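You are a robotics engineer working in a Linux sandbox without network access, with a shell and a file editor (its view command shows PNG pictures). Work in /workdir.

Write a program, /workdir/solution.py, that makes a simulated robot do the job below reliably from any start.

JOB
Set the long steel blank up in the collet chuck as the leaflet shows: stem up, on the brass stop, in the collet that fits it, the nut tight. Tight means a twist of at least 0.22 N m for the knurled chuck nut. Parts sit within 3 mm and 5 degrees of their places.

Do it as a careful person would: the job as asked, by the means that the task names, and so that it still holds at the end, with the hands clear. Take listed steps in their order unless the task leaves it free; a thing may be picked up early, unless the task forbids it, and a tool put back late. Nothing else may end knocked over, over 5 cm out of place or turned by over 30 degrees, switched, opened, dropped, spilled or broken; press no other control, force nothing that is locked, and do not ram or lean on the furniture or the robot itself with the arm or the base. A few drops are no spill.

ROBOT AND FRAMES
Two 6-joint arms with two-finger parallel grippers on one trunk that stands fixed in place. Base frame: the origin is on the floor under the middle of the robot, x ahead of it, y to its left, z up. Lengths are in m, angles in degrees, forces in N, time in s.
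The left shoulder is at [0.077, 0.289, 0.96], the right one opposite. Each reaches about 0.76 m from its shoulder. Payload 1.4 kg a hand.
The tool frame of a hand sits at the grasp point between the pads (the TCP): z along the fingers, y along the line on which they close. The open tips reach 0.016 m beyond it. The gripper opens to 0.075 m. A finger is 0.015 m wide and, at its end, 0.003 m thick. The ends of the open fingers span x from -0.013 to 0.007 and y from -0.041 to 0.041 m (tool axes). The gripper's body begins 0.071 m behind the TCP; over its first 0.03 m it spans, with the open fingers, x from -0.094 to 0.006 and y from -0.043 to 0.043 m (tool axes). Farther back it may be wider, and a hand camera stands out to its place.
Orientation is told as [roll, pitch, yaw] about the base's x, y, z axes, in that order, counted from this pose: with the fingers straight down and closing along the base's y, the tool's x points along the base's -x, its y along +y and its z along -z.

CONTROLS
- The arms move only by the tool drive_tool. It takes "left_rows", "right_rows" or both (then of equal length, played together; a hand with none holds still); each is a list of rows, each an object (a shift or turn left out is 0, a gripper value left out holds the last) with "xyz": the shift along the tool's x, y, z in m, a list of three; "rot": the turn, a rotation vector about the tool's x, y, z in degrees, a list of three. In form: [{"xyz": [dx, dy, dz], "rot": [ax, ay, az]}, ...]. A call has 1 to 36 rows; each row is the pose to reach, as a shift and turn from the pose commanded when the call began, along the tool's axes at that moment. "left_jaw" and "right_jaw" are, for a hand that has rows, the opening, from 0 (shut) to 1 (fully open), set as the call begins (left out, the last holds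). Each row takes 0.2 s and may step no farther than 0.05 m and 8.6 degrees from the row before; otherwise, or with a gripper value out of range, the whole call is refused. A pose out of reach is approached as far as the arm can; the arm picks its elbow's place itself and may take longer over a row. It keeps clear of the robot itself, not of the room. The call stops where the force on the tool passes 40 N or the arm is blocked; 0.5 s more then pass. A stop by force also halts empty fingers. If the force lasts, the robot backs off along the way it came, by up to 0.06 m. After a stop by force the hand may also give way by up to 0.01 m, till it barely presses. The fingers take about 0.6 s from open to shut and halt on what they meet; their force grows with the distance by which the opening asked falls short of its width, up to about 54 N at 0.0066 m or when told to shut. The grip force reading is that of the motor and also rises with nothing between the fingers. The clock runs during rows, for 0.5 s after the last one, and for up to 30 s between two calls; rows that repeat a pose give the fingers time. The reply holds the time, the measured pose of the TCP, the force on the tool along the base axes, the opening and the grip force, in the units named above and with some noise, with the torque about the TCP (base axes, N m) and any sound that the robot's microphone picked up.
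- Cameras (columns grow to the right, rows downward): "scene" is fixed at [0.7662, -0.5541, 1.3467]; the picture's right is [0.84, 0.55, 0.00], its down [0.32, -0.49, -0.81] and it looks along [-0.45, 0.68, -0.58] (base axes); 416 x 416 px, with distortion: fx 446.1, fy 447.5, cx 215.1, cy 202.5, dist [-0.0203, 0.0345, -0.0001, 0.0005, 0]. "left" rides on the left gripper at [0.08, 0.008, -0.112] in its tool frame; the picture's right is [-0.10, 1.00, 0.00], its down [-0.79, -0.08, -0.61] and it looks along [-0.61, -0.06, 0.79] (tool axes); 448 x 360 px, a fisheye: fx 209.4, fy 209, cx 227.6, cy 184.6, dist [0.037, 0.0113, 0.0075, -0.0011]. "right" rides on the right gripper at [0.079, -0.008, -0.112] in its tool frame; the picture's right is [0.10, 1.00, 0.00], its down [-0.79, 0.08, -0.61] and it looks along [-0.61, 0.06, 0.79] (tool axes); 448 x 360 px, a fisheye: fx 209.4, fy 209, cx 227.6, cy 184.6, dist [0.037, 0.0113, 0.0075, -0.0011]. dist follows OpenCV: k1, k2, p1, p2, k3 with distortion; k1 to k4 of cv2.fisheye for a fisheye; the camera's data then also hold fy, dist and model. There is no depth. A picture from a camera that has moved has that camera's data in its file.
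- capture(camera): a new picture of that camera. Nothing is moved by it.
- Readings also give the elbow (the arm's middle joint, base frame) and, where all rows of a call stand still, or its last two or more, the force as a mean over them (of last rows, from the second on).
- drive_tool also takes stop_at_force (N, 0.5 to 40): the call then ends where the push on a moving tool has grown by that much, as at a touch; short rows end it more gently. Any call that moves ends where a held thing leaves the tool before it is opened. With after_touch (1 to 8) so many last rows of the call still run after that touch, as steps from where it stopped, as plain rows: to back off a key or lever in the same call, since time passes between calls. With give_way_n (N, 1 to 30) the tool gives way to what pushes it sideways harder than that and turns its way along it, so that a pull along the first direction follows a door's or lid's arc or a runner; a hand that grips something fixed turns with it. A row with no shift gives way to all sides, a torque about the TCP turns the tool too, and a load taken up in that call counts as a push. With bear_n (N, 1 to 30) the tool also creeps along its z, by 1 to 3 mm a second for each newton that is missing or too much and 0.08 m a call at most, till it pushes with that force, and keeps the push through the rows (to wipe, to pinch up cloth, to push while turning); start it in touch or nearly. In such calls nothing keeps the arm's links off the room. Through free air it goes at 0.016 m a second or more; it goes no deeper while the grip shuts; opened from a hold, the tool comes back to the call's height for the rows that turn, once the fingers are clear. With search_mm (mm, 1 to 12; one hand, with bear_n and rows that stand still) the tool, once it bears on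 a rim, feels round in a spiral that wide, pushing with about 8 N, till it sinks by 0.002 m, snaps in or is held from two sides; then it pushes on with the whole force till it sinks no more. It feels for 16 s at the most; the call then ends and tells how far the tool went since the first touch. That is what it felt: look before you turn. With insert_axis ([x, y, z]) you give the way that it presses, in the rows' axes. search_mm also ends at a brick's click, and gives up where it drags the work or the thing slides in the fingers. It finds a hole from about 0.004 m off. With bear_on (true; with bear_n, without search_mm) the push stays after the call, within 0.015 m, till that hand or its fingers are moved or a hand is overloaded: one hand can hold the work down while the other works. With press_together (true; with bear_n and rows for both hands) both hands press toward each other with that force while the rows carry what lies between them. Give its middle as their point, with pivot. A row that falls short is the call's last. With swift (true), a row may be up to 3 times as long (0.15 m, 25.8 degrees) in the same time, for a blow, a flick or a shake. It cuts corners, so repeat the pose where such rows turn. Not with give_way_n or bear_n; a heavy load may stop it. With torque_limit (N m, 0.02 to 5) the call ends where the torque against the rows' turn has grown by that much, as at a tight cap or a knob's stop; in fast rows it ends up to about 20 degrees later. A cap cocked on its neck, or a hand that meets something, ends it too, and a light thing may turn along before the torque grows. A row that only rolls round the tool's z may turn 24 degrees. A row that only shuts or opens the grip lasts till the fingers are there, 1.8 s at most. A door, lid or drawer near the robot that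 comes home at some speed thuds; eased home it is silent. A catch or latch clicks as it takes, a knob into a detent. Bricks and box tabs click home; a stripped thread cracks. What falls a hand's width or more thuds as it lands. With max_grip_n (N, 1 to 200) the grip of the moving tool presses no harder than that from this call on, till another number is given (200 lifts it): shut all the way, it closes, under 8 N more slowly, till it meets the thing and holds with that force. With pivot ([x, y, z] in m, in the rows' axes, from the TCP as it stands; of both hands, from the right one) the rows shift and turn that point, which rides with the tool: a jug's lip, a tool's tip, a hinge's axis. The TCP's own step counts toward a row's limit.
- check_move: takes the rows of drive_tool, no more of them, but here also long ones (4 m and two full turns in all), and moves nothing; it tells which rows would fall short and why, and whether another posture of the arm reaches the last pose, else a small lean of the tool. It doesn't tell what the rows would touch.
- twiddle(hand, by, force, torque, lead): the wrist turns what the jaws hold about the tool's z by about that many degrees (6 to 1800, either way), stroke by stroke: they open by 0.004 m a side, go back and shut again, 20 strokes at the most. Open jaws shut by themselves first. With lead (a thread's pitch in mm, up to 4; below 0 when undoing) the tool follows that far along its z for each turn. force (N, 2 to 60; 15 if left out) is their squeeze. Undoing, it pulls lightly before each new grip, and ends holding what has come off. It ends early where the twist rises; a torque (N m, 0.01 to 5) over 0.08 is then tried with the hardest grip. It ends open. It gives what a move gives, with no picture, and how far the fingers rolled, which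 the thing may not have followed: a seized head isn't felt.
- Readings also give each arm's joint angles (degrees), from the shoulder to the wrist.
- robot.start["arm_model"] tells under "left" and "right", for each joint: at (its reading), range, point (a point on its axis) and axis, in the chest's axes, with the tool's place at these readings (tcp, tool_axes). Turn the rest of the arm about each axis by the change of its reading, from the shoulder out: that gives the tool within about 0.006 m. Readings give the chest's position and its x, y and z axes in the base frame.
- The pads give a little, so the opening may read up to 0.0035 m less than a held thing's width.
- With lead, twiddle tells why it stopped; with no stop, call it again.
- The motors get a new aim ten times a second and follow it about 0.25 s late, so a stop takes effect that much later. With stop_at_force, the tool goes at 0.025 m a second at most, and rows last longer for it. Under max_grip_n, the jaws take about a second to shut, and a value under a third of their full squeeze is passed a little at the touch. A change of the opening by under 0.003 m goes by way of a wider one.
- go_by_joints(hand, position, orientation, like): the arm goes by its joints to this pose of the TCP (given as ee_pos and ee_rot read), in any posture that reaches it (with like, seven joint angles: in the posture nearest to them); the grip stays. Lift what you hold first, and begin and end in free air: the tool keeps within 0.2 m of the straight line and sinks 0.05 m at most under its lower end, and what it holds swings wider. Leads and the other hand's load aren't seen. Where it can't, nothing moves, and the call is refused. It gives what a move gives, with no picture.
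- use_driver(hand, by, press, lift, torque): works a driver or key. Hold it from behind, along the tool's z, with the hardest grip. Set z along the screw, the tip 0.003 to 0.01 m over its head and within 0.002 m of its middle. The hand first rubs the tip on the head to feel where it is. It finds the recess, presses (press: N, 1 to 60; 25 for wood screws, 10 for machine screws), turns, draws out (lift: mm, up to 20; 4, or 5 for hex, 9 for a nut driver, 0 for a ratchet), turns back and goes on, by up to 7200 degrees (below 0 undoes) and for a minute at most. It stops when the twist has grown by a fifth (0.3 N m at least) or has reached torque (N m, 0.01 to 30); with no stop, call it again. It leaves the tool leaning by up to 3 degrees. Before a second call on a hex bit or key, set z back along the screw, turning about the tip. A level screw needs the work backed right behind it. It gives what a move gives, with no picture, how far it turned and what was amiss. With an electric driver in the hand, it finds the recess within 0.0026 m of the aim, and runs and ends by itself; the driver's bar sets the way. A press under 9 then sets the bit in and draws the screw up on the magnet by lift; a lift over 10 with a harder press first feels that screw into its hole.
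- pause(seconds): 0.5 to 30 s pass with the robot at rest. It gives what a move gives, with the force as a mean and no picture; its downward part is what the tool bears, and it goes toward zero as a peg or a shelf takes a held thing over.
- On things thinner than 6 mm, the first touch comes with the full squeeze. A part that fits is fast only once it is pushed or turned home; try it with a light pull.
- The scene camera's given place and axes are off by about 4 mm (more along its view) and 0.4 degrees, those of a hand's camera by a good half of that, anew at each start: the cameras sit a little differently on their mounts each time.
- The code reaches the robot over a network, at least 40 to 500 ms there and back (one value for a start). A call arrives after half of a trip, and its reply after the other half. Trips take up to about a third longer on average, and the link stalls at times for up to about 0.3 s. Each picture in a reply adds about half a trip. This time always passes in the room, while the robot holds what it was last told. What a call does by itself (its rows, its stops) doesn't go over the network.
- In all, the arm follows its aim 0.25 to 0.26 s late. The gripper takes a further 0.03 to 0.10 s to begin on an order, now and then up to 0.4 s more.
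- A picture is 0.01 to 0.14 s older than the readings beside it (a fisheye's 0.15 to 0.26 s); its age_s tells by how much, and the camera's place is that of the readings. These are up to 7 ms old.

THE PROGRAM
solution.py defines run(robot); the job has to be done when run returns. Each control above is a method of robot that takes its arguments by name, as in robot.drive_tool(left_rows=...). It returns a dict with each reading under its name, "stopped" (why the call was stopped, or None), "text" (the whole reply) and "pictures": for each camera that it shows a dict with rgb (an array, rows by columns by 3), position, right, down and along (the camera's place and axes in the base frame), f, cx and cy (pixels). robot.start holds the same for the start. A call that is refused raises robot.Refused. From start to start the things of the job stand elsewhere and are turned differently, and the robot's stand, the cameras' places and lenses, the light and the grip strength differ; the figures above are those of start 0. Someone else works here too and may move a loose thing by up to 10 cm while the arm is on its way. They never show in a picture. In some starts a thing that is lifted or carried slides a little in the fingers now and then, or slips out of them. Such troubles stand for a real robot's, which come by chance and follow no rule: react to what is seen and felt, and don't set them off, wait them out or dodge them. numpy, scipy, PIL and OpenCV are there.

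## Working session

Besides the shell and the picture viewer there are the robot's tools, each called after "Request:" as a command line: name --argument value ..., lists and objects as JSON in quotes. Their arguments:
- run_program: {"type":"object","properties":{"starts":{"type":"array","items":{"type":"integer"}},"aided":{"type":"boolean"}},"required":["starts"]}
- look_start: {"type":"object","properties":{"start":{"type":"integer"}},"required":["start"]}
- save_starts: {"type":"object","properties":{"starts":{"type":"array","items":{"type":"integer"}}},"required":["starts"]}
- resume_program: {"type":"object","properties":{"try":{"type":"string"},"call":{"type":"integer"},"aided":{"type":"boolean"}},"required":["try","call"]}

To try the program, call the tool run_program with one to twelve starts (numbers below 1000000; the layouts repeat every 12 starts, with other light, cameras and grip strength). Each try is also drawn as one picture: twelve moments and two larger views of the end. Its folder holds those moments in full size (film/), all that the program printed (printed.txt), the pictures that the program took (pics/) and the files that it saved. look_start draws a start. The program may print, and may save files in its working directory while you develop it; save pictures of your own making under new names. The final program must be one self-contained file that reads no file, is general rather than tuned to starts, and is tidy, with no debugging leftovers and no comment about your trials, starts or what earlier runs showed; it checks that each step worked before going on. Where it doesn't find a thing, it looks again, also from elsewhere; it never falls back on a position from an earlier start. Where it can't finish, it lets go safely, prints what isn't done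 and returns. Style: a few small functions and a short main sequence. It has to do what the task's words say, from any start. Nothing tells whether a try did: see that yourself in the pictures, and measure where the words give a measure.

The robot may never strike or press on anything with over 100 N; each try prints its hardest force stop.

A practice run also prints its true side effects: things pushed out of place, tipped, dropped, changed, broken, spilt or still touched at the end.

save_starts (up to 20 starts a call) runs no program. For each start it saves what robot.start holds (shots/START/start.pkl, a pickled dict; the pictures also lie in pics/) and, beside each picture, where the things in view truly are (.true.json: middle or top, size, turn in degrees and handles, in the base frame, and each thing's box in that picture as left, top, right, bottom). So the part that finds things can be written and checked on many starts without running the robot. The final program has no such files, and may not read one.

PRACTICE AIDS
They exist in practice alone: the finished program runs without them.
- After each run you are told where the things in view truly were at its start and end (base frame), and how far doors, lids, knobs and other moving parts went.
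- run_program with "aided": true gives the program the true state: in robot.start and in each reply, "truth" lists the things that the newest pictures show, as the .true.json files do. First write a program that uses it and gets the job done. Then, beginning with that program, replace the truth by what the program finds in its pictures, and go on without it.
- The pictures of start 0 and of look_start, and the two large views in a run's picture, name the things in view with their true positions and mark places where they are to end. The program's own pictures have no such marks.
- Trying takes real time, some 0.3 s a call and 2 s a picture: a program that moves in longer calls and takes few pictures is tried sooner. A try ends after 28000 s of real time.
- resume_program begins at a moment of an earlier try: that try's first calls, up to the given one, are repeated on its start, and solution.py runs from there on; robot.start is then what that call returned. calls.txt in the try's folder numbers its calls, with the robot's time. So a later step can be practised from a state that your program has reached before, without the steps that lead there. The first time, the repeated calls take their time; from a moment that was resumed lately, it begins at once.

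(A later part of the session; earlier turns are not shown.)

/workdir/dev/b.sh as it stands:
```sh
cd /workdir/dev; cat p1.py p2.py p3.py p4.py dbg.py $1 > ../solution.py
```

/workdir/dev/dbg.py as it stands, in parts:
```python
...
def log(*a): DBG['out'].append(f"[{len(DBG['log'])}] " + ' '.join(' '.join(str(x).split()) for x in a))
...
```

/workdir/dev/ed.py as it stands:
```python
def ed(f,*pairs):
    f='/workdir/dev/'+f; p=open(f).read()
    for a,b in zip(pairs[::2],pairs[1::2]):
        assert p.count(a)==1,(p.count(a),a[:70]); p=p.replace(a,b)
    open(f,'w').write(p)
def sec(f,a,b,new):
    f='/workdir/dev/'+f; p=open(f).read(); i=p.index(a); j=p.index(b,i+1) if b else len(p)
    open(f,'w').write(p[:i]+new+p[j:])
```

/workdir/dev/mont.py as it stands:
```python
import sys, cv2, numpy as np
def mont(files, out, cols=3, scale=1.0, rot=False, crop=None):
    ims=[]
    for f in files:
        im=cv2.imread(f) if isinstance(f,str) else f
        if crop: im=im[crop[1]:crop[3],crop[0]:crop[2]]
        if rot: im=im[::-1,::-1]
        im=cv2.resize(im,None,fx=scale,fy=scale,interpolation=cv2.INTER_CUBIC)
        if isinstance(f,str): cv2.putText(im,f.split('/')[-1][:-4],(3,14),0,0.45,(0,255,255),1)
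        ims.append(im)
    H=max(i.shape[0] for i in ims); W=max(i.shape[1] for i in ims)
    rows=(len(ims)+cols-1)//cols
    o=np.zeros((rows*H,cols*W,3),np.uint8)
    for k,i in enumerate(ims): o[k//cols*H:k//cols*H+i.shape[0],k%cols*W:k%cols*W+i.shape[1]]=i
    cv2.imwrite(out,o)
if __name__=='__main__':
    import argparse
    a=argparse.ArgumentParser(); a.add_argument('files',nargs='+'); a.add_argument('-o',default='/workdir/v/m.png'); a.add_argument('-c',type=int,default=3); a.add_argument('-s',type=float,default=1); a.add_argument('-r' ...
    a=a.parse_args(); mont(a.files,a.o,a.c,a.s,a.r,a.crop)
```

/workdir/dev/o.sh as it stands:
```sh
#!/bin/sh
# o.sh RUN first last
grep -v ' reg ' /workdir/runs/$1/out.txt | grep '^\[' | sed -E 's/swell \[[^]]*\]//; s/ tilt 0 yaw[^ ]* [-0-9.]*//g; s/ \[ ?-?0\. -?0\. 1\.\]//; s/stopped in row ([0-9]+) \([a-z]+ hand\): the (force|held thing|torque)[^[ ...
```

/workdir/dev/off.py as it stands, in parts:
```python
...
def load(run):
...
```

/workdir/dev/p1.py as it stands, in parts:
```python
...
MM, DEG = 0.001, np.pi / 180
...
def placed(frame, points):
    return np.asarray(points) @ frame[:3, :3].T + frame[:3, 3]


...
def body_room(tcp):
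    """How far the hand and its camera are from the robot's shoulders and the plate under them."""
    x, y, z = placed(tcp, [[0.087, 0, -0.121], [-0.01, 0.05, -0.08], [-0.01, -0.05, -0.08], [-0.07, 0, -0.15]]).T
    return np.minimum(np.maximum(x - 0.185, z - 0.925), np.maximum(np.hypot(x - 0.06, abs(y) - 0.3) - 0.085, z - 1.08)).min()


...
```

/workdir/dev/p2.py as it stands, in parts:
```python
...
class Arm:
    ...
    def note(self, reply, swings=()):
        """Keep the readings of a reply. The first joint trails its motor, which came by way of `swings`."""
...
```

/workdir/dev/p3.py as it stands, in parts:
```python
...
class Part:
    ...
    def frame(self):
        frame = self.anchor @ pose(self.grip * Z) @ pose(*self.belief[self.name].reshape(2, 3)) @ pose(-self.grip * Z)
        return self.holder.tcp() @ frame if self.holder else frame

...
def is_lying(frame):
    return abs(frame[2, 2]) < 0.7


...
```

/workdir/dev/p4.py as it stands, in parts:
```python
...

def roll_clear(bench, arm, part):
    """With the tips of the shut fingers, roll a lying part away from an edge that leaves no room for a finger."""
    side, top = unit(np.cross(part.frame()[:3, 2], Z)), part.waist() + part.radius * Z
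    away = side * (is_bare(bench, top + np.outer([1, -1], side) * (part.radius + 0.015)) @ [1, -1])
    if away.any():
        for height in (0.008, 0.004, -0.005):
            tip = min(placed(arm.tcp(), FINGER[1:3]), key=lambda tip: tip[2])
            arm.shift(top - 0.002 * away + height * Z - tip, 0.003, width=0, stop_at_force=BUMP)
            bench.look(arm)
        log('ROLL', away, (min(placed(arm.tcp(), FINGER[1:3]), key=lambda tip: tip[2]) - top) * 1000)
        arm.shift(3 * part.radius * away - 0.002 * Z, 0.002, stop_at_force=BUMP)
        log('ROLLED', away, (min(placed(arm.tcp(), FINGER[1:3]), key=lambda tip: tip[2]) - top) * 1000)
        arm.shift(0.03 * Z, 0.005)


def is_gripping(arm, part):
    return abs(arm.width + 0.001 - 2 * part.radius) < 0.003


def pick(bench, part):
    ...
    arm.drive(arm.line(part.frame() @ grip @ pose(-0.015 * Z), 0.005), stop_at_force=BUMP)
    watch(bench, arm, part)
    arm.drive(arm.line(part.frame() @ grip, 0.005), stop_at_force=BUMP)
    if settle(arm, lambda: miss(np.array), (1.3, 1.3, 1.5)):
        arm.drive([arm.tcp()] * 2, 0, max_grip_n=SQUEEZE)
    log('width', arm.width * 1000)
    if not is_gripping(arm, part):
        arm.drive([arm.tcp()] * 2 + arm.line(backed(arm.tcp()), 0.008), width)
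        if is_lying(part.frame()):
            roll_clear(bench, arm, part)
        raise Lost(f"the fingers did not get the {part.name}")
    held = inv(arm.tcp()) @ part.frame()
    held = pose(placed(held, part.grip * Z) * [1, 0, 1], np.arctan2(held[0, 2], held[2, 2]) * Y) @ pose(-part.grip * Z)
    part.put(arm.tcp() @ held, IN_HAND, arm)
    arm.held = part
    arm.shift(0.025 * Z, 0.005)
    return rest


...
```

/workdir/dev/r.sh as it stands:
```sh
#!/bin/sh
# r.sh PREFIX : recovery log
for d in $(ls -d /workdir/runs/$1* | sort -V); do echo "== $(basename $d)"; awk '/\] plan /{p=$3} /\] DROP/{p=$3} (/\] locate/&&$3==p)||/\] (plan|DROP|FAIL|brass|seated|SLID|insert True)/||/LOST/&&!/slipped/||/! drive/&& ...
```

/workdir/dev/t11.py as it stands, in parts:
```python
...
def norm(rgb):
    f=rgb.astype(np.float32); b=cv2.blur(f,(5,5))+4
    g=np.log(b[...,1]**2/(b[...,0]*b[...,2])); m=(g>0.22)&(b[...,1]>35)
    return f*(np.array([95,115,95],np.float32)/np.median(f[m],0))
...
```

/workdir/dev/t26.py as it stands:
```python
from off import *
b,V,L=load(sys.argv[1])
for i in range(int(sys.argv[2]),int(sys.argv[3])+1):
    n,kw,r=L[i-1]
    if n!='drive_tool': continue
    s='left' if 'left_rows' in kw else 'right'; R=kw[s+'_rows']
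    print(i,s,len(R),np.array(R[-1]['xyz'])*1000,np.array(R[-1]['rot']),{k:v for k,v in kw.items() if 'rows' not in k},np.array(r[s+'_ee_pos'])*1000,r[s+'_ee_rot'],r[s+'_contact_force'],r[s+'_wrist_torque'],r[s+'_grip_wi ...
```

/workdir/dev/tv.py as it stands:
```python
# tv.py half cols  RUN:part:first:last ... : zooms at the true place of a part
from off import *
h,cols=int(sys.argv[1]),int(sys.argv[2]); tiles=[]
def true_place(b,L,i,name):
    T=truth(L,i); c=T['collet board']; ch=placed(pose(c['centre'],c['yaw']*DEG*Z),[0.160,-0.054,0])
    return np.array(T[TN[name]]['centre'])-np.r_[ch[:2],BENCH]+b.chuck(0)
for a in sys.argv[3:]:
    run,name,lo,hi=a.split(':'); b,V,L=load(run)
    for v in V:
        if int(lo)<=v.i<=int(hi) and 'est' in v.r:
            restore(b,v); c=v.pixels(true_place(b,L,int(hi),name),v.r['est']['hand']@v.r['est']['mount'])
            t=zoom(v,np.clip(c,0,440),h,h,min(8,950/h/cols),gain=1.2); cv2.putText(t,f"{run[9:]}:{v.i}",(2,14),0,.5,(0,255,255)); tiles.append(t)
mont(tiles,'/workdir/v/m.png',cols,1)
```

```bash
cd /workdir/dev && python - <<'E'
from ed import *
sec('p4.py','def roll_clear','def is_gripping','')
ed('p4.py',"""        if is_lying(part.frame()):
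            roll_clear(bench, arm, part)
""","")
E
sh b.sh; sh r.sh 034_start85 | awk -F'[][]' '$2>430'; sh r.sh 034_start83 | awk -F'[][]' '$2>300' | grep -v 'locate collet 0.[0-3]'; sh r.sh 034_start88 | awk -F'[][]' '$2>500';  sh r.sh 034_start90 | awk -F'[][]' '$2>250'
```

```text
[433] ! drive_tool None ['heard: thud']
[433] DROP nut [533.27 44.56 890. ]
[447] locate nut 0.53 [638.2 63.7 738.1] nut:[626. 76. 733.] tilt 180
[447] plan nut right 45 [3.28 0.28] roll 0 spare 18 
[464] LOST the nut is not where it was
[478] locate nut 0.47 [639.2 63.8 732.7] nut:[626. 76. 733.] tilt 180
[492] locate nut 0.58 [637.6 63.2 733.9] nut:[626. 76. 733.] tilt 180
[492] plan nut right 45 [3.35 0.34] roll 0 spare 18 
[513] LOST the nut is not where it was
[527] locate nut 0.46 [639.1 64. 731.7] nut:[626. 76. 733.] tilt 180
[541] locate nut 0.57 [638. 63.4 734.4] nut:[626. 76. 733.] tilt 180
[541] plan nut right 45 [3.34 0.34] roll 0 spare 18 
[550] LOST the nut is not where it was
[564] locate nut 0.46 [639.3 63.9 733.3] nut:[626. 76. 733.] tilt 180
[578] locate nut 0.55 [636.8 62.5 734.7] nut:[626. 76. 733.] tilt 180
[578] plan nut right 45 [3.18 0.18] roll 0 spare 18 
[590] LOST the nut is not where it was
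[604] locate nut 0.46 [640. 64.7 731.2] nut:[626. 76. 733.] tilt 180
[618] locate nut 0.57 [637.1 62.8 734.8] nut:[626. 76. 733.] tilt 180
[618] plan nut right 45 [3.23 0.23] roll 0 spare 18 
[637] held nut err [ 0.7 -0.2 1. ] tilt 0.8 180
[647] ! drive_tool stopped in row 7 (right hand): the force on the tool changed by as much as was asked; the commanded p
[647] insert True [ 2.09 1.81 87.05] [-2.7 -1.6 1.2]
[663] ! drive_tool stopped in row 8 (right hand): the force on the tool changed by as much as was asked; the commanded p
[663] insert True [ 4.04 3.2 87. ] [-0.3 -0.1 -0.9]
[666] SLID
[676] ! drive_tool stopped in row 8 (right hand): the force on the tool changed by as much as was asked; the commanded p
[676] insert True [ 5.99 4.38 86.71] [-2. -0.9 2. ]
[695] ! drive_tool stopped in row 11 (right hand): the force on the tool changed by as much as was asked; the commanded 
[695] insert True [ 6.57 5.81 87.31] [-1. 0.2 -0.2]
[718] locate nut 0.78 [396.9 118.2 731.4] [ 0. -0. -1.] nut:[382. 126. 733.] tilt 180
[718] plan nut right -135 [13.91 0.48] roll 0 spare 18 ('VIA', ([[ 0. , 0.97, -0.26], [ 0.47, -0.1 , 0.74]]))
[762] locate nut 0.48 [468.3 -91.9 741.7] [ 0. 0.97 -0.26] nut:[459. -88. 741.] tilt 90
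[773] locate nut 0.74 [469.2 -96.9 740.9] [0.03 1. 0. ] nut:[459. -88. 741.] tilt 90
[773] plan nut left -50 [4.2 0.27] roll 0 spare 18 
[807] LOST the fingers did not get the nut
[818] locate nut 0.26 [468.9 -97. 740.1] [0.01 1. 0.01] nut:[460. -87. 740.] tilt 90
[833] locate nut 0.4 [477.1 -91.4 732.8] nut:[460. -87. 740.] tilt 90
[833] plan nut right 0 [0.06 0. ] roll 0 spare 18 
[845] LOST the nut is not where it was
[845] FAIL the nut could not be brought to the chuck
[306] LOST the fingers did not get the collet
[318] locate collet 0.79 [538.3 77. 730.1] [-0.85 -0.52 0.13] collet:[549. 69. 731.] tilt 82
[318] plan collet right -55 [11. 6.36] roll 20 spare 18 
[334] ! drive_tool None ['heard: thud']
[334] DROP collet [516.38 83.43 876.9 ]
[335] ! drive_tool None ['heard: thud']
[340] seated? collet inf
[344] seated? collet inf
[348] seated? collet inf
[359] locate collet 0 [500.1 77.6 884.6] [-0.87 -0.33 0.36] collet:[659. 847. 11.] tilt 81
[385] locate collet 0 [500.1 77.6 884.6] [-0.87 -0.33 0.36] collet:[659. 847. 11.] tilt 81
[399] FAIL the collet was not found
[399] FAIL the blank is out of reach
[399] plan nut right 45 [8.43 0.6 ] roll 0 spare 18 
[419] ! drive_tool None ['heard: thud']
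[419] DROP nut [563.6 33.13 960.77]
[433] locate nut 0.68 [539.8 60.5 734.7] nut:[550. 51. 733.] tilt 180
[433] plan nut right 50 [23.14 15.99] roll 0 spare 8 
[480] locate nut 0.67 [562.2 39.3 732. ] [-0. 0.01 -1. ] nut:[573. 32. 733.] tilt 180
[480] plan nut right 155 [27.84 5.29] roll 0 spare 18 ('VIA', ([[ 0.94, -0. , -0.34], [ 0.43, -0.03, 0.75]]))
[488] plan nut right 150 [28. 7.17] roll 0 spare 9 ('VIA', ([[ 0.97, -0. , -0.26], [ 0.43, -0.03, 0.74]]))
[523] locate nut 0.63 [426.3 -86.8 731.6] [ 0.01 0. -1. ] nut:[434. -95. 733.] tilt 180
[523] plan nut right -135 [22.31 0.63] roll 0 spare 18 ('VIA', ([[ 0.84, -0.48, -0.26], [ 0.43, -0.02, 0.74]]))
[558] locate nut 0.64 [443.2 -15.3 740.4] [ 0.88 -0.47 0.04] nut:[452. -22. 740.] tilt 90
[558] plan nut right 60 [12.25 4.18] roll 20 spare 18 
[586] LOST the fingers did not get the nut
[598] locate nut 0.29 [442.8 -15.9 741.3] [ 0.87 -0.49 0.03] nut:[447. -30. 740.] tilt 90
[609] locate nut 0.41 [435.4 -22.3 743.9] [-0.2 0.3 0.93] nut:[447. -30. 740.] tilt 90
[609] plan nut left 50 [6.67 0.88] roll -21 spare 18 
[620] plan nut left 50 [6.49 0.71] roll -14 spare 18 
[632] LOST the nut is not where it was
[645] locate nut 0.67 [434.6 -21.9 740.4] [-0.86 0.51 -0.01] nut:[447. -30. 740.] tilt 90
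[645] plan nut right -45 [8. 0.6] roll 0 spare 18 
[673] FAIL the arm was stopped on its way (out of reach)
[515] ! drive_tool None ['heard: thud']
[515] DROP nut [442.52 177.17 868.83]
[516] ! drive_tool None ['heard: thud, thud']
[528] locate nut 0.15 [440.3 179.6 882.3] [-0.2 0.18 0.96] nut:[ 45. 169. 66.] tilt 90
[542] locate nut 0.12 [440.3 179.6 882.3] [-0.2 0.18 0.96] nut:[ 45. 169. 66.] tilt 90
[555] locate nut 0 [440.3 179.6 882.3] [-0.2 0.18 0.96] nut:[ 45. 169. 66.] tilt 90
[568] locate nut 0.1 [440.3 179.6 882.3] [-0.2 0.18 0.96] nut:[ 45. 169. 66.] tilt 90
[580] locate nut 0 [440.3 179.6 882.3] [-0.2 0.18 0.96] nut:[ 45. 169. 66.] tilt 90
[580] FAIL the nut was not found
[252] ! drive_tool None ['heard: thud']
[252] DROP blank [511.54 363.66 855. ]
[269] locate blank 0.68 [521.6 367. 770.5] blank:[533. 370. 772.] tilt 0
[269] plan blank left 0 [0.01 0.01] roll 0 spare 18 
[301] locate blank 0.66 [519.6 367.9 771.9] blank:[532. 372. 772.] tilt 0
[301] plan blank left 0 [0. 0.] roll 0 spare 18 
[321] held blank err [-0.3 1.1 2.3] tilt 0.3 0
[331] seated? blank 0.3
[331] plan nut left 0 [0.66 0.66] roll 0 spare 18 
[348] ! drive_tool None ['heard: thud']
[348] DROP nut [256.07 352.77 885.72]
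[363] locate nut 0.65 [342.9 430. 741.5] [ 0.37 0.93 -0. ] nut:[354. 430. 741.] tilt 90
[363] plan nut left 105 [9.93 0.16] roll 0 spare 18 ('VIA', ([[ 0.87, -0.5 , 0. ], [ 0.37, 0.44, 0.74]]))
[391] LOST the fingers did not get the nut
[403] locate nut 0.68 [347.8 423.6 740. ] [-0.35 -0.93 0.02] nut:[361. 428. 740.] tilt 90
[403] plan nut left -55 [4.61 0.69] roll 0 spare 18 
[433] locate nut 0.8 [412.2 400.6 731.1] [ 0. 0. -1.] nut:[425. 403. 733.] tilt 180
[433] plan nut left -135 [12.34 1.4 ] roll 0 spare 18 ('VIA', ([[-0.84, 0.48, -0.26], [ 0.39, 0.43, 0.74]]))
[468] locate nut 0.83 [381.1 430.3 740.3] [-0.86 0.5 0.04] nut:[395. 434. 741.] tilt 90
[468] plan nut left -40 [3.38 0.56] roll 0 spare 18 
[491] held nut err [2. 1. 0.5] tilt 0.4 4
[497] SLID
[508] seated? nut 1.7
```

```bash
cd /workdir/dev && grep -h '!' ../runs/034_start85/out.txt | grep -v 'thud\|as was asked\|held thing' | cut -c1-250; sh o.sh 034_start83 660 680 | grep -v ' per \| fit \|conform' | cut -c1-150; grep '^\[67[0-3]\]' ../runs/034_start83/out.txt | cut -c1-330 | tail -2; python tv.py 40 8 034_start85:nut:436:447 034_start83:nut:421:433 034_start85:nut:707:718 034_start85:nut:808:833 034_start83:nut:587:609 034_start90:nut:20:30
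```

```text
[333] ! drive_tool stopped in row 1 (right hand): the force on the tool passed its limit at 43 N (the readings are from after the stop); the commanded pose is now the measured one ['stopped in row 1 (right hand): the force on the tool passed its limi
[662] miss [ 0.31 -0.56 1.41]
[665] miss [-0.49 0.5 1.51]
[666] width 40.300000000000004
[673] FAIL the arm was stopped on its way (out of reach)
[673] FAIL the arm was stopped on its way (out of reach)
```

View /workdir/v/m.png

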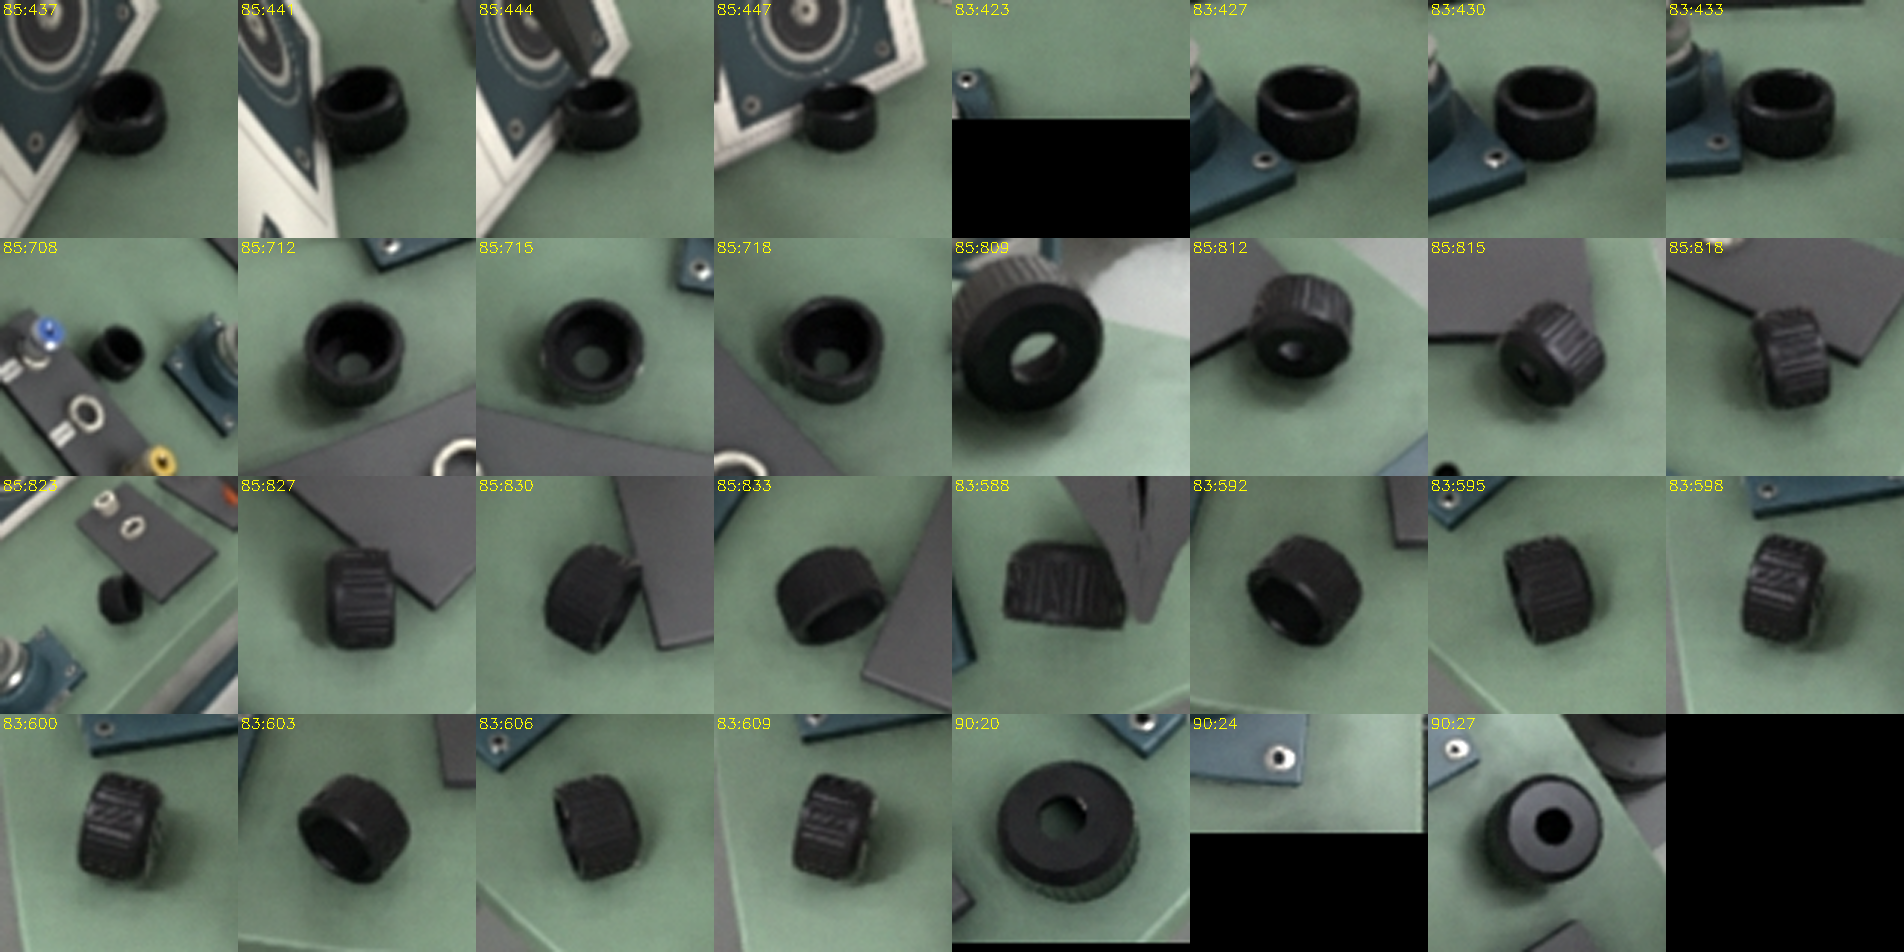

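```bash
cd /workdir/dev && python - <<'E'
import re,glob
n=0
for f in sorted(glob.glob('../runs/0[123]*/out.txt')):
    T=open(f).read()
    if 'DROP' in T or 'plan ' not in T: continue
    n+=1
    for m in re.finditer(r'\[(\d+)\] LOST the (\w+) slipped',T):
        t=re.search(r'\] (?:locate|fit) '+m[2]+r'.*('+m[2]+r':\[[^]]*\] tilt \d+)',T[m.end():])
        print(f[8:19],m[1],t and t[1],end=' | ')
print(n)
E
sh o.sh 034_start85 315 336 | grep -v ' per \| conform' | cut -c1-150; python t26.py 034_start85 326 334
```

```text
016_start8/ 63 collet:[630. 25. 738.] tilt 0 | 020_start1/ 161 nut:[540. 67. 733.] tilt 0 | 020_start10 74 collet:[431. 193. 738.] tilt 180 | 020_start7/ 79 collet:[425. 211. 738.] tilt 0 | 027_start31 172 nut:[496. 183. 733.] tilt 0 | 027_start33 76 stop:[441. 36. 734.] tilt 122 | 027_start33 216 collet:[398. 137. 731.] tilt 81 | 027_start33 244 collet:[396. 136. 731.] tilt 82 | 027_start33 308 collet:[437. 86. 731.] tilt 81 | 027_start35 83 collet:[563. 156. 738.] tilt 0 | 028_start37 97 collet:[510. 130. 731.] tilt 81 | 028_start44 120 collet:[658. 24. 731.] tilt 81 | 029_start48 115 collet:[456. 125. 738.] tilt 0 | 029_start52 84 collet:[571. 205. 731.] tilt 81 | 029_start52 121 collet:[570. 204. 731.] tilt 81 | 029_start52 215 blank:[629. 46. 730.] tilt 100 | 032_start69 91 collet:[390. 123. 731.] tilt 81 | 032_start69 145 collet:[389. 119. 731.] tilt 81 | 032_start72 203 nut:[489. 46. 733.] tilt 0 | 032_start73 176 nut:[596. 101. 733.] tilt 0 | 032_start77 110 collet:[426. 114. 731.] tilt 81 | 032_start78 46 stop:[420. 450. 728.] tilt 90 | 032_start78 108 collet:[426. 236. 738.] tilt 0 | 032_start80 181 nut:[458. 116. 733.] tilt 0 | 87
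[317] fit blank 0.92 mid [446.6 -44.4 726.4] d [-0.4 0.3 -2.9 3.6 -0. ]  blank:[434. -36. 726.] tilt 90 yaw 132.0
[317] miss [-0.98 -1.18 -1.47]
[320] fit blank 0.54 mid [446.6 -44.1 726.2] d [-0.2 0.1 -3.1 3.5 -0. ]  blank:[434. -36. 726.] tilt 90 yaw 132.0
[323] fit blank 0.58 mid [445.8 -43.7 725.4] d [ 0.6 -0.7 -2.8 3.5 -0. ]  blank:[434. -36. 726.] tilt 90 yaw 132.0
[323] miss [-0.86 1.9 -2.81]
[326] fit blank 0.54 mid [445.1 -43.7 724.7] d [ 1.3 -1.2 -2.3 3.4 -0.1]  blank:[434. -36. 726.] tilt 90 yaw 132.0
[326] miss [-1.69 1.09 -2.49]
[329] fit blank 0.52 mid [444. -43.7 724.3] d [ 1.7 -2. -1.6 3.4 -0.2]  blank:[434. -36. 726.] tilt 90 yaw 132.0
[329] miss [-1.95 0.37 -2.09]
[332] fit blank 0.52 mid [443.3 -43.7 723.9] d [ 2. -2.5 -1. 3.3 -0.3]  blank:[434. -36. 726.] tilt 90 yaw 132.0
[332] miss [-2.3 0.1 -1.84]
[333] ! drive_tool STOP(1 force) 
[333] width 30.4
[334] BEFORE blank:[434. -36. 726.] tilt 90 yaw 132.0
327 right 2 [2.27 1.52 1.71] [-0.01 -0.01  0.01] {'stop_at_force': 22} [424.4 -37.9 746.6] [12.6, -40.7, 32.7] [-5.6, -15.7, 27.6] [0.22, 0.46, 0.3] 0.0302 None
330 right 1 [2.48 1.18 0.92] [-0.01 -0.    0.01] {'stop_at_force': 22} [423.9 -37.8 746.1] [12.6, -40.9, 32.7] [-7.9, -20.1, 32.0] [0.24, 0.53, 0.41] 0.0301 None
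333 right 1 [2.67 1.23 0.43] [-0.01 -0.    0.01] {'stop_at_force': 22} [425.2 -39.  748.5] [12.5, -41.4, 32.6] [-1.7, -5.4, 8.4] [0.02, 0.19, 0.09] 0.0304 stopped in row 1 (right hand): the force on the tool passed its limit at 43 N (the readings are from after the stop); the commanded pose is now the measured one
334 right 8 [-12.61   1.66 -43.19] [ 0.04  0.05 -0.04] {'right_jaw': 0.4} [412.1 -54.6 786.5] [12.5, -41.3, 32.5] [1.5, 0.8, -2.3] [0.01, -0.06, 0.01] 0.0305 None
```

```bash
cd /workdir/dev && python - <<'E'
import glob,pickle,numpy as np
for f in sorted(glob.glob('../runs/03[234]*/log.pkl')):
    s,L=pickle.load(open(f,'rb'))
    F=[(round(float(np.linalg.norm(r.get(h+'_mean force',r[h+'_contact_force'])))),i+1) for i,(n,k,r) in enumerate(L) if n=='pause' for h in('left','right')]
    print(f[8:19],sorted(F)[::-1][:5])
E
python t26.py 034_start83 666 674 | cut -c1-220
```

```text
032_start69 [(5, 250), (4, 247), (4, 213), (4, 201), (4, 123)]
032_start70 [(5, 175), (5, 163), (4, 172), (4, 146), (4, 109)]
032_start71 [(6, 135), (5, 132), (5, 106), (5, 103), (5, 50)]
032_start72 [(5, 156), (5, 82), (5, 64), (4, 324), (4, 294)]
032_start73 [(9, 162), (5, 204), (4, 268), (4, 195), (4, 125)]
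032_start74 [(5, 155), (5, 108), (5, 80), (4, 276), (4, 226)]
032_start75 [(6, 195), (6, 192), (5, 169), (5, 140), (5, 31)]
032_start76 [(5, 25), (5, 22), (3, 62), (3, 41), (3, 28)]
032_start77 [(5, 246), (5, 202), (5, 193), (5, 42), (4, 302)]
032_start78 [(5, 164), (5, 155), (5, 152), (4, 161), (4, 158)]
032_start79 [(5, 96), (4, 257), (4, 247), (4, 235), (4, 188)]
032_start80 [(5, 217), (5, 211), (5, 134), (5, 107), (5, 98)]
033_start52 [(6, 123), (4, 249), (4, 219), (4, 213), (4, 156)]
033_start76 [(6, 24), (5, 144), (5, 114), (4, 252), (4, 234)]
033_start81 [(4, 221), (4, 218), (4, 212), (4, 192), (4, 148)]
033_start82 [(5, 167), (5, 164), (5, 155), (4, 148), (4, 138)]
034_start83 [(30, 101), (27, 98), (20, 95), (19, 112), (12, 151)]
034_start84 [(14, 188), (6, 117), (5, 340), (5, 41), (4, 312)]
034_start85 [(39, 331), (33, 328), (23, 325), (13, 322), (10, 92)]
034_start86 [(6, 196), (5, 301), (5, 260), (5, 211), (5, 208)]
034_start87 [(36, 280), (30, 277), (23, 274), (14, 271), (10, 283)]
034_start88 [(5, 383), (5, 374), (5, 353), (5, 235), (5, 99)]
034_start89 [(11, 296), (6, 468), (6, 389), (6, 169), (5, 595)]
034_start90 [(12, 386), (10, 84), (5, 308), (5, 273), (5, 241)]
666 right 2 [ 0. -0.  0.] [ 0.  0. -0.] {'max_grip_n': 40, 'right_jaw': 0.0} [433.  -14.  748.4] [3.1, -44.3, -30.3] [-0.2, 0.9, -0.1] [0.01, -0.02, 0.01] 0.0403 None
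667 right 5 [-17.5    0.81 -17.97] [-0.03 -0.01  0.03] {} [431.5 -14.8 772.7] [2.8, -44.1, -30.0] [1.8, 1.8, -1.2] [-0.01, -0.03, -0.02] 0.0403 None
668 right 17 [-29.42 -51.73 -79.75] [  4.99  21.19 -16.45] {} [377.3 -45.  848.3] [-11.4, -22.1, -12.9] [-1.5, -3.6, -0.6] [0.01, -0.02, 0.0] 0.0403 None
669 right 17 [ 29.83 -20.35 -31.59] [  0.46  28.58 -14.32] {} [334.7 -50.4 869.4] [-12.7, 8.7, -4.9] [-4.7, -3.2, -1.6] [0.04, -0.08, -0.04] 0.0403 None
670 right 17 [ 4.09 27.86 18.16] [-8.73 26.95 -7.98] {} [334.2 -43.3 866.5] [-10.7, 14.7, -3.6] [0.2, 0.9, -0.6] [0.03, -0.1, 0.0] 0.0403 None
671 right 17 [ 47.62 -17.4  -45.65] [-5.45 17.14 -5.01] {} [329.1 -46.4 871.1] [-10.4, 15.5, -3.6] [2.4, 2.1, -1.9] [0.05, -0.11, 0.0] 0.0403 None
672 right 17 [ 44.62 -14.47 -44.01] [-5.33 16.66 -4.87] {} [321.3 -49.3 877.5] [-9.8, 16.8, -3.3] [5.0, 4.5, -2.6] [0.04, -0.01, -0.01] 0.0403 None
673 right 17 [ 40.03 -11.02 -41.82] [-5.14 15.9  -4.48] {} [315.3 -52.7 883.2] [-9.3, 17.7, -3.1] [1.9, 2.1, -1.6] [0.03, -0.06, -0.03] 0.0403 None
674 right 17 [-108.72   39.93   54.91] [-14.73 -36.02 -19.45] {} [395.5 -29.5 794.1] [5.8, -16.6, 17.0] [4.0, 4.2, -3.1] [-0.05, 0.03, -0.01] 0.0403 None
```

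```bash
cd /workdir/dev && python - <<'E'
from off import *
b,V,L=load('034_start83')
for i in range(667,674):
    r=L[i][2]; print([l[:200] for l in r['text'].split('\n') if 'reach' in l], r['right_joint angles'], r['left_ee_pos'])
    b.arms[1].note(r); t=b.arms[1].reading; print(body_room(t), placed(t,[[0.087, 0, -0.121], [-0.07,0,-0.15]]).round(3).tolist(), b.arms[1].q/DEG)
import glob
for f in sorted(glob.glob('../runs/03*/log.pkl')):
    s,L=pickle.load(open(f,'rb')); k=[i+1 for i,(n,kw,r) in enumerate(L) if 'out of reach' in r['text']]
    if k: print(f[8:19],k)
E
```

```text
[] [43.7, 37.2, 0.0, 85.2, 55.3, 114.7, 58.3] [0.2031, 0.3957, 0.999]
0.07556709278465645 [[0.261, 0.006, 0.925], [0.393, -0.018, 1.011]] [ 43.63  37.19  85.18  55.26 -24.63 -58.37]
[] [39.0, 47.8, 0.0, 65.7, 81.5, 93.3, 43.4] [0.2031, 0.3957, 0.999]
0.08407706641402685 [[0.269, -0.018, 0.999], [0.429, -0.025, 1.003]] [ 39.16  47.79  65.74  81.49  -3.21 -43.39]
['right hand out of reach, approached as far as the arm can: row 5 (row 5: joint 4 at its end (1 is at the shoulder); short by 0.003 m and 2.0 degrees)'] [38.1, 52.8, 0.0, 59.1, 86.1, 88.4, 40.1] [0.2031, 0.3957, 0.999]
0.09673569829800854 [[0.282, -0.017, 1.004], [0.441, -0.022, 0.991]] [ 38.22  52.92  58.91  86.22   1.56 -40.06]
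['right hand out of reach, approached as far as the arm can: row 2 (row 2: joint 4 at its end (1 is at the shoulder); short by 0.008 m and 1.0 degrees)'] [37.9, 51.5, 0.0, 60.7, 86.2, 87.7, 39.8] [0.2031, 0.3957, 0.999]
0.09354295728764156 [[0.279, -0.021, 1.009], [0.437, -0.026, 0.995]] [ 38.06  51.46  60.82  86.19   2.24 -39.75]
['right hand out of reach, approached as far as the arm can: row 2 (row 2: joint 4 at its end (1 is at the shoulder); short by 0.008 m and 1.0 degrees)'] [37.9, 49.6, 0.0, 63.1, 86.3, 86.6, 39.1] [0.2032, 0.3957, 0.999]
0.09179113983725062 [[0.274, -0.026, 1.017], [0.432, -0.03, 0.999]] [ 37.98  49.65  63.07  86.36   3.4  -39.13]
['right hand out of reach, approached as far as the arm can: row 2 (row 2: joint 4 at its end (1 is at the shoulder); short by 0.008 m and 1.0 degrees)'] [37.7, 47.9, 0.0, 65.1, 86.4, 85.8, 38.6] [0.2032, 0.3957, 0.9991]
0.09840774715817457 [[0.27, -0.031, 1.023], [0.428, -0.035, 1.003]] [ 37.81  47.96  65.12  86.41   4.22 -38.61]
[] [37.0, 38.1, 0.0, 97.2, 27.2, 90.1, 19.2] [0.2032, 0.3957, 0.9991]
0.10145546245851966 [[0.286, -0.076, 0.885], [0.423, -0.037, 0.957]] [ 37.14  38.1   97.2   27.14  -0.13 -19.14]
030_start57 [330]
030_start61 [239]
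034_start83 [670, 671, 672, 673]
```

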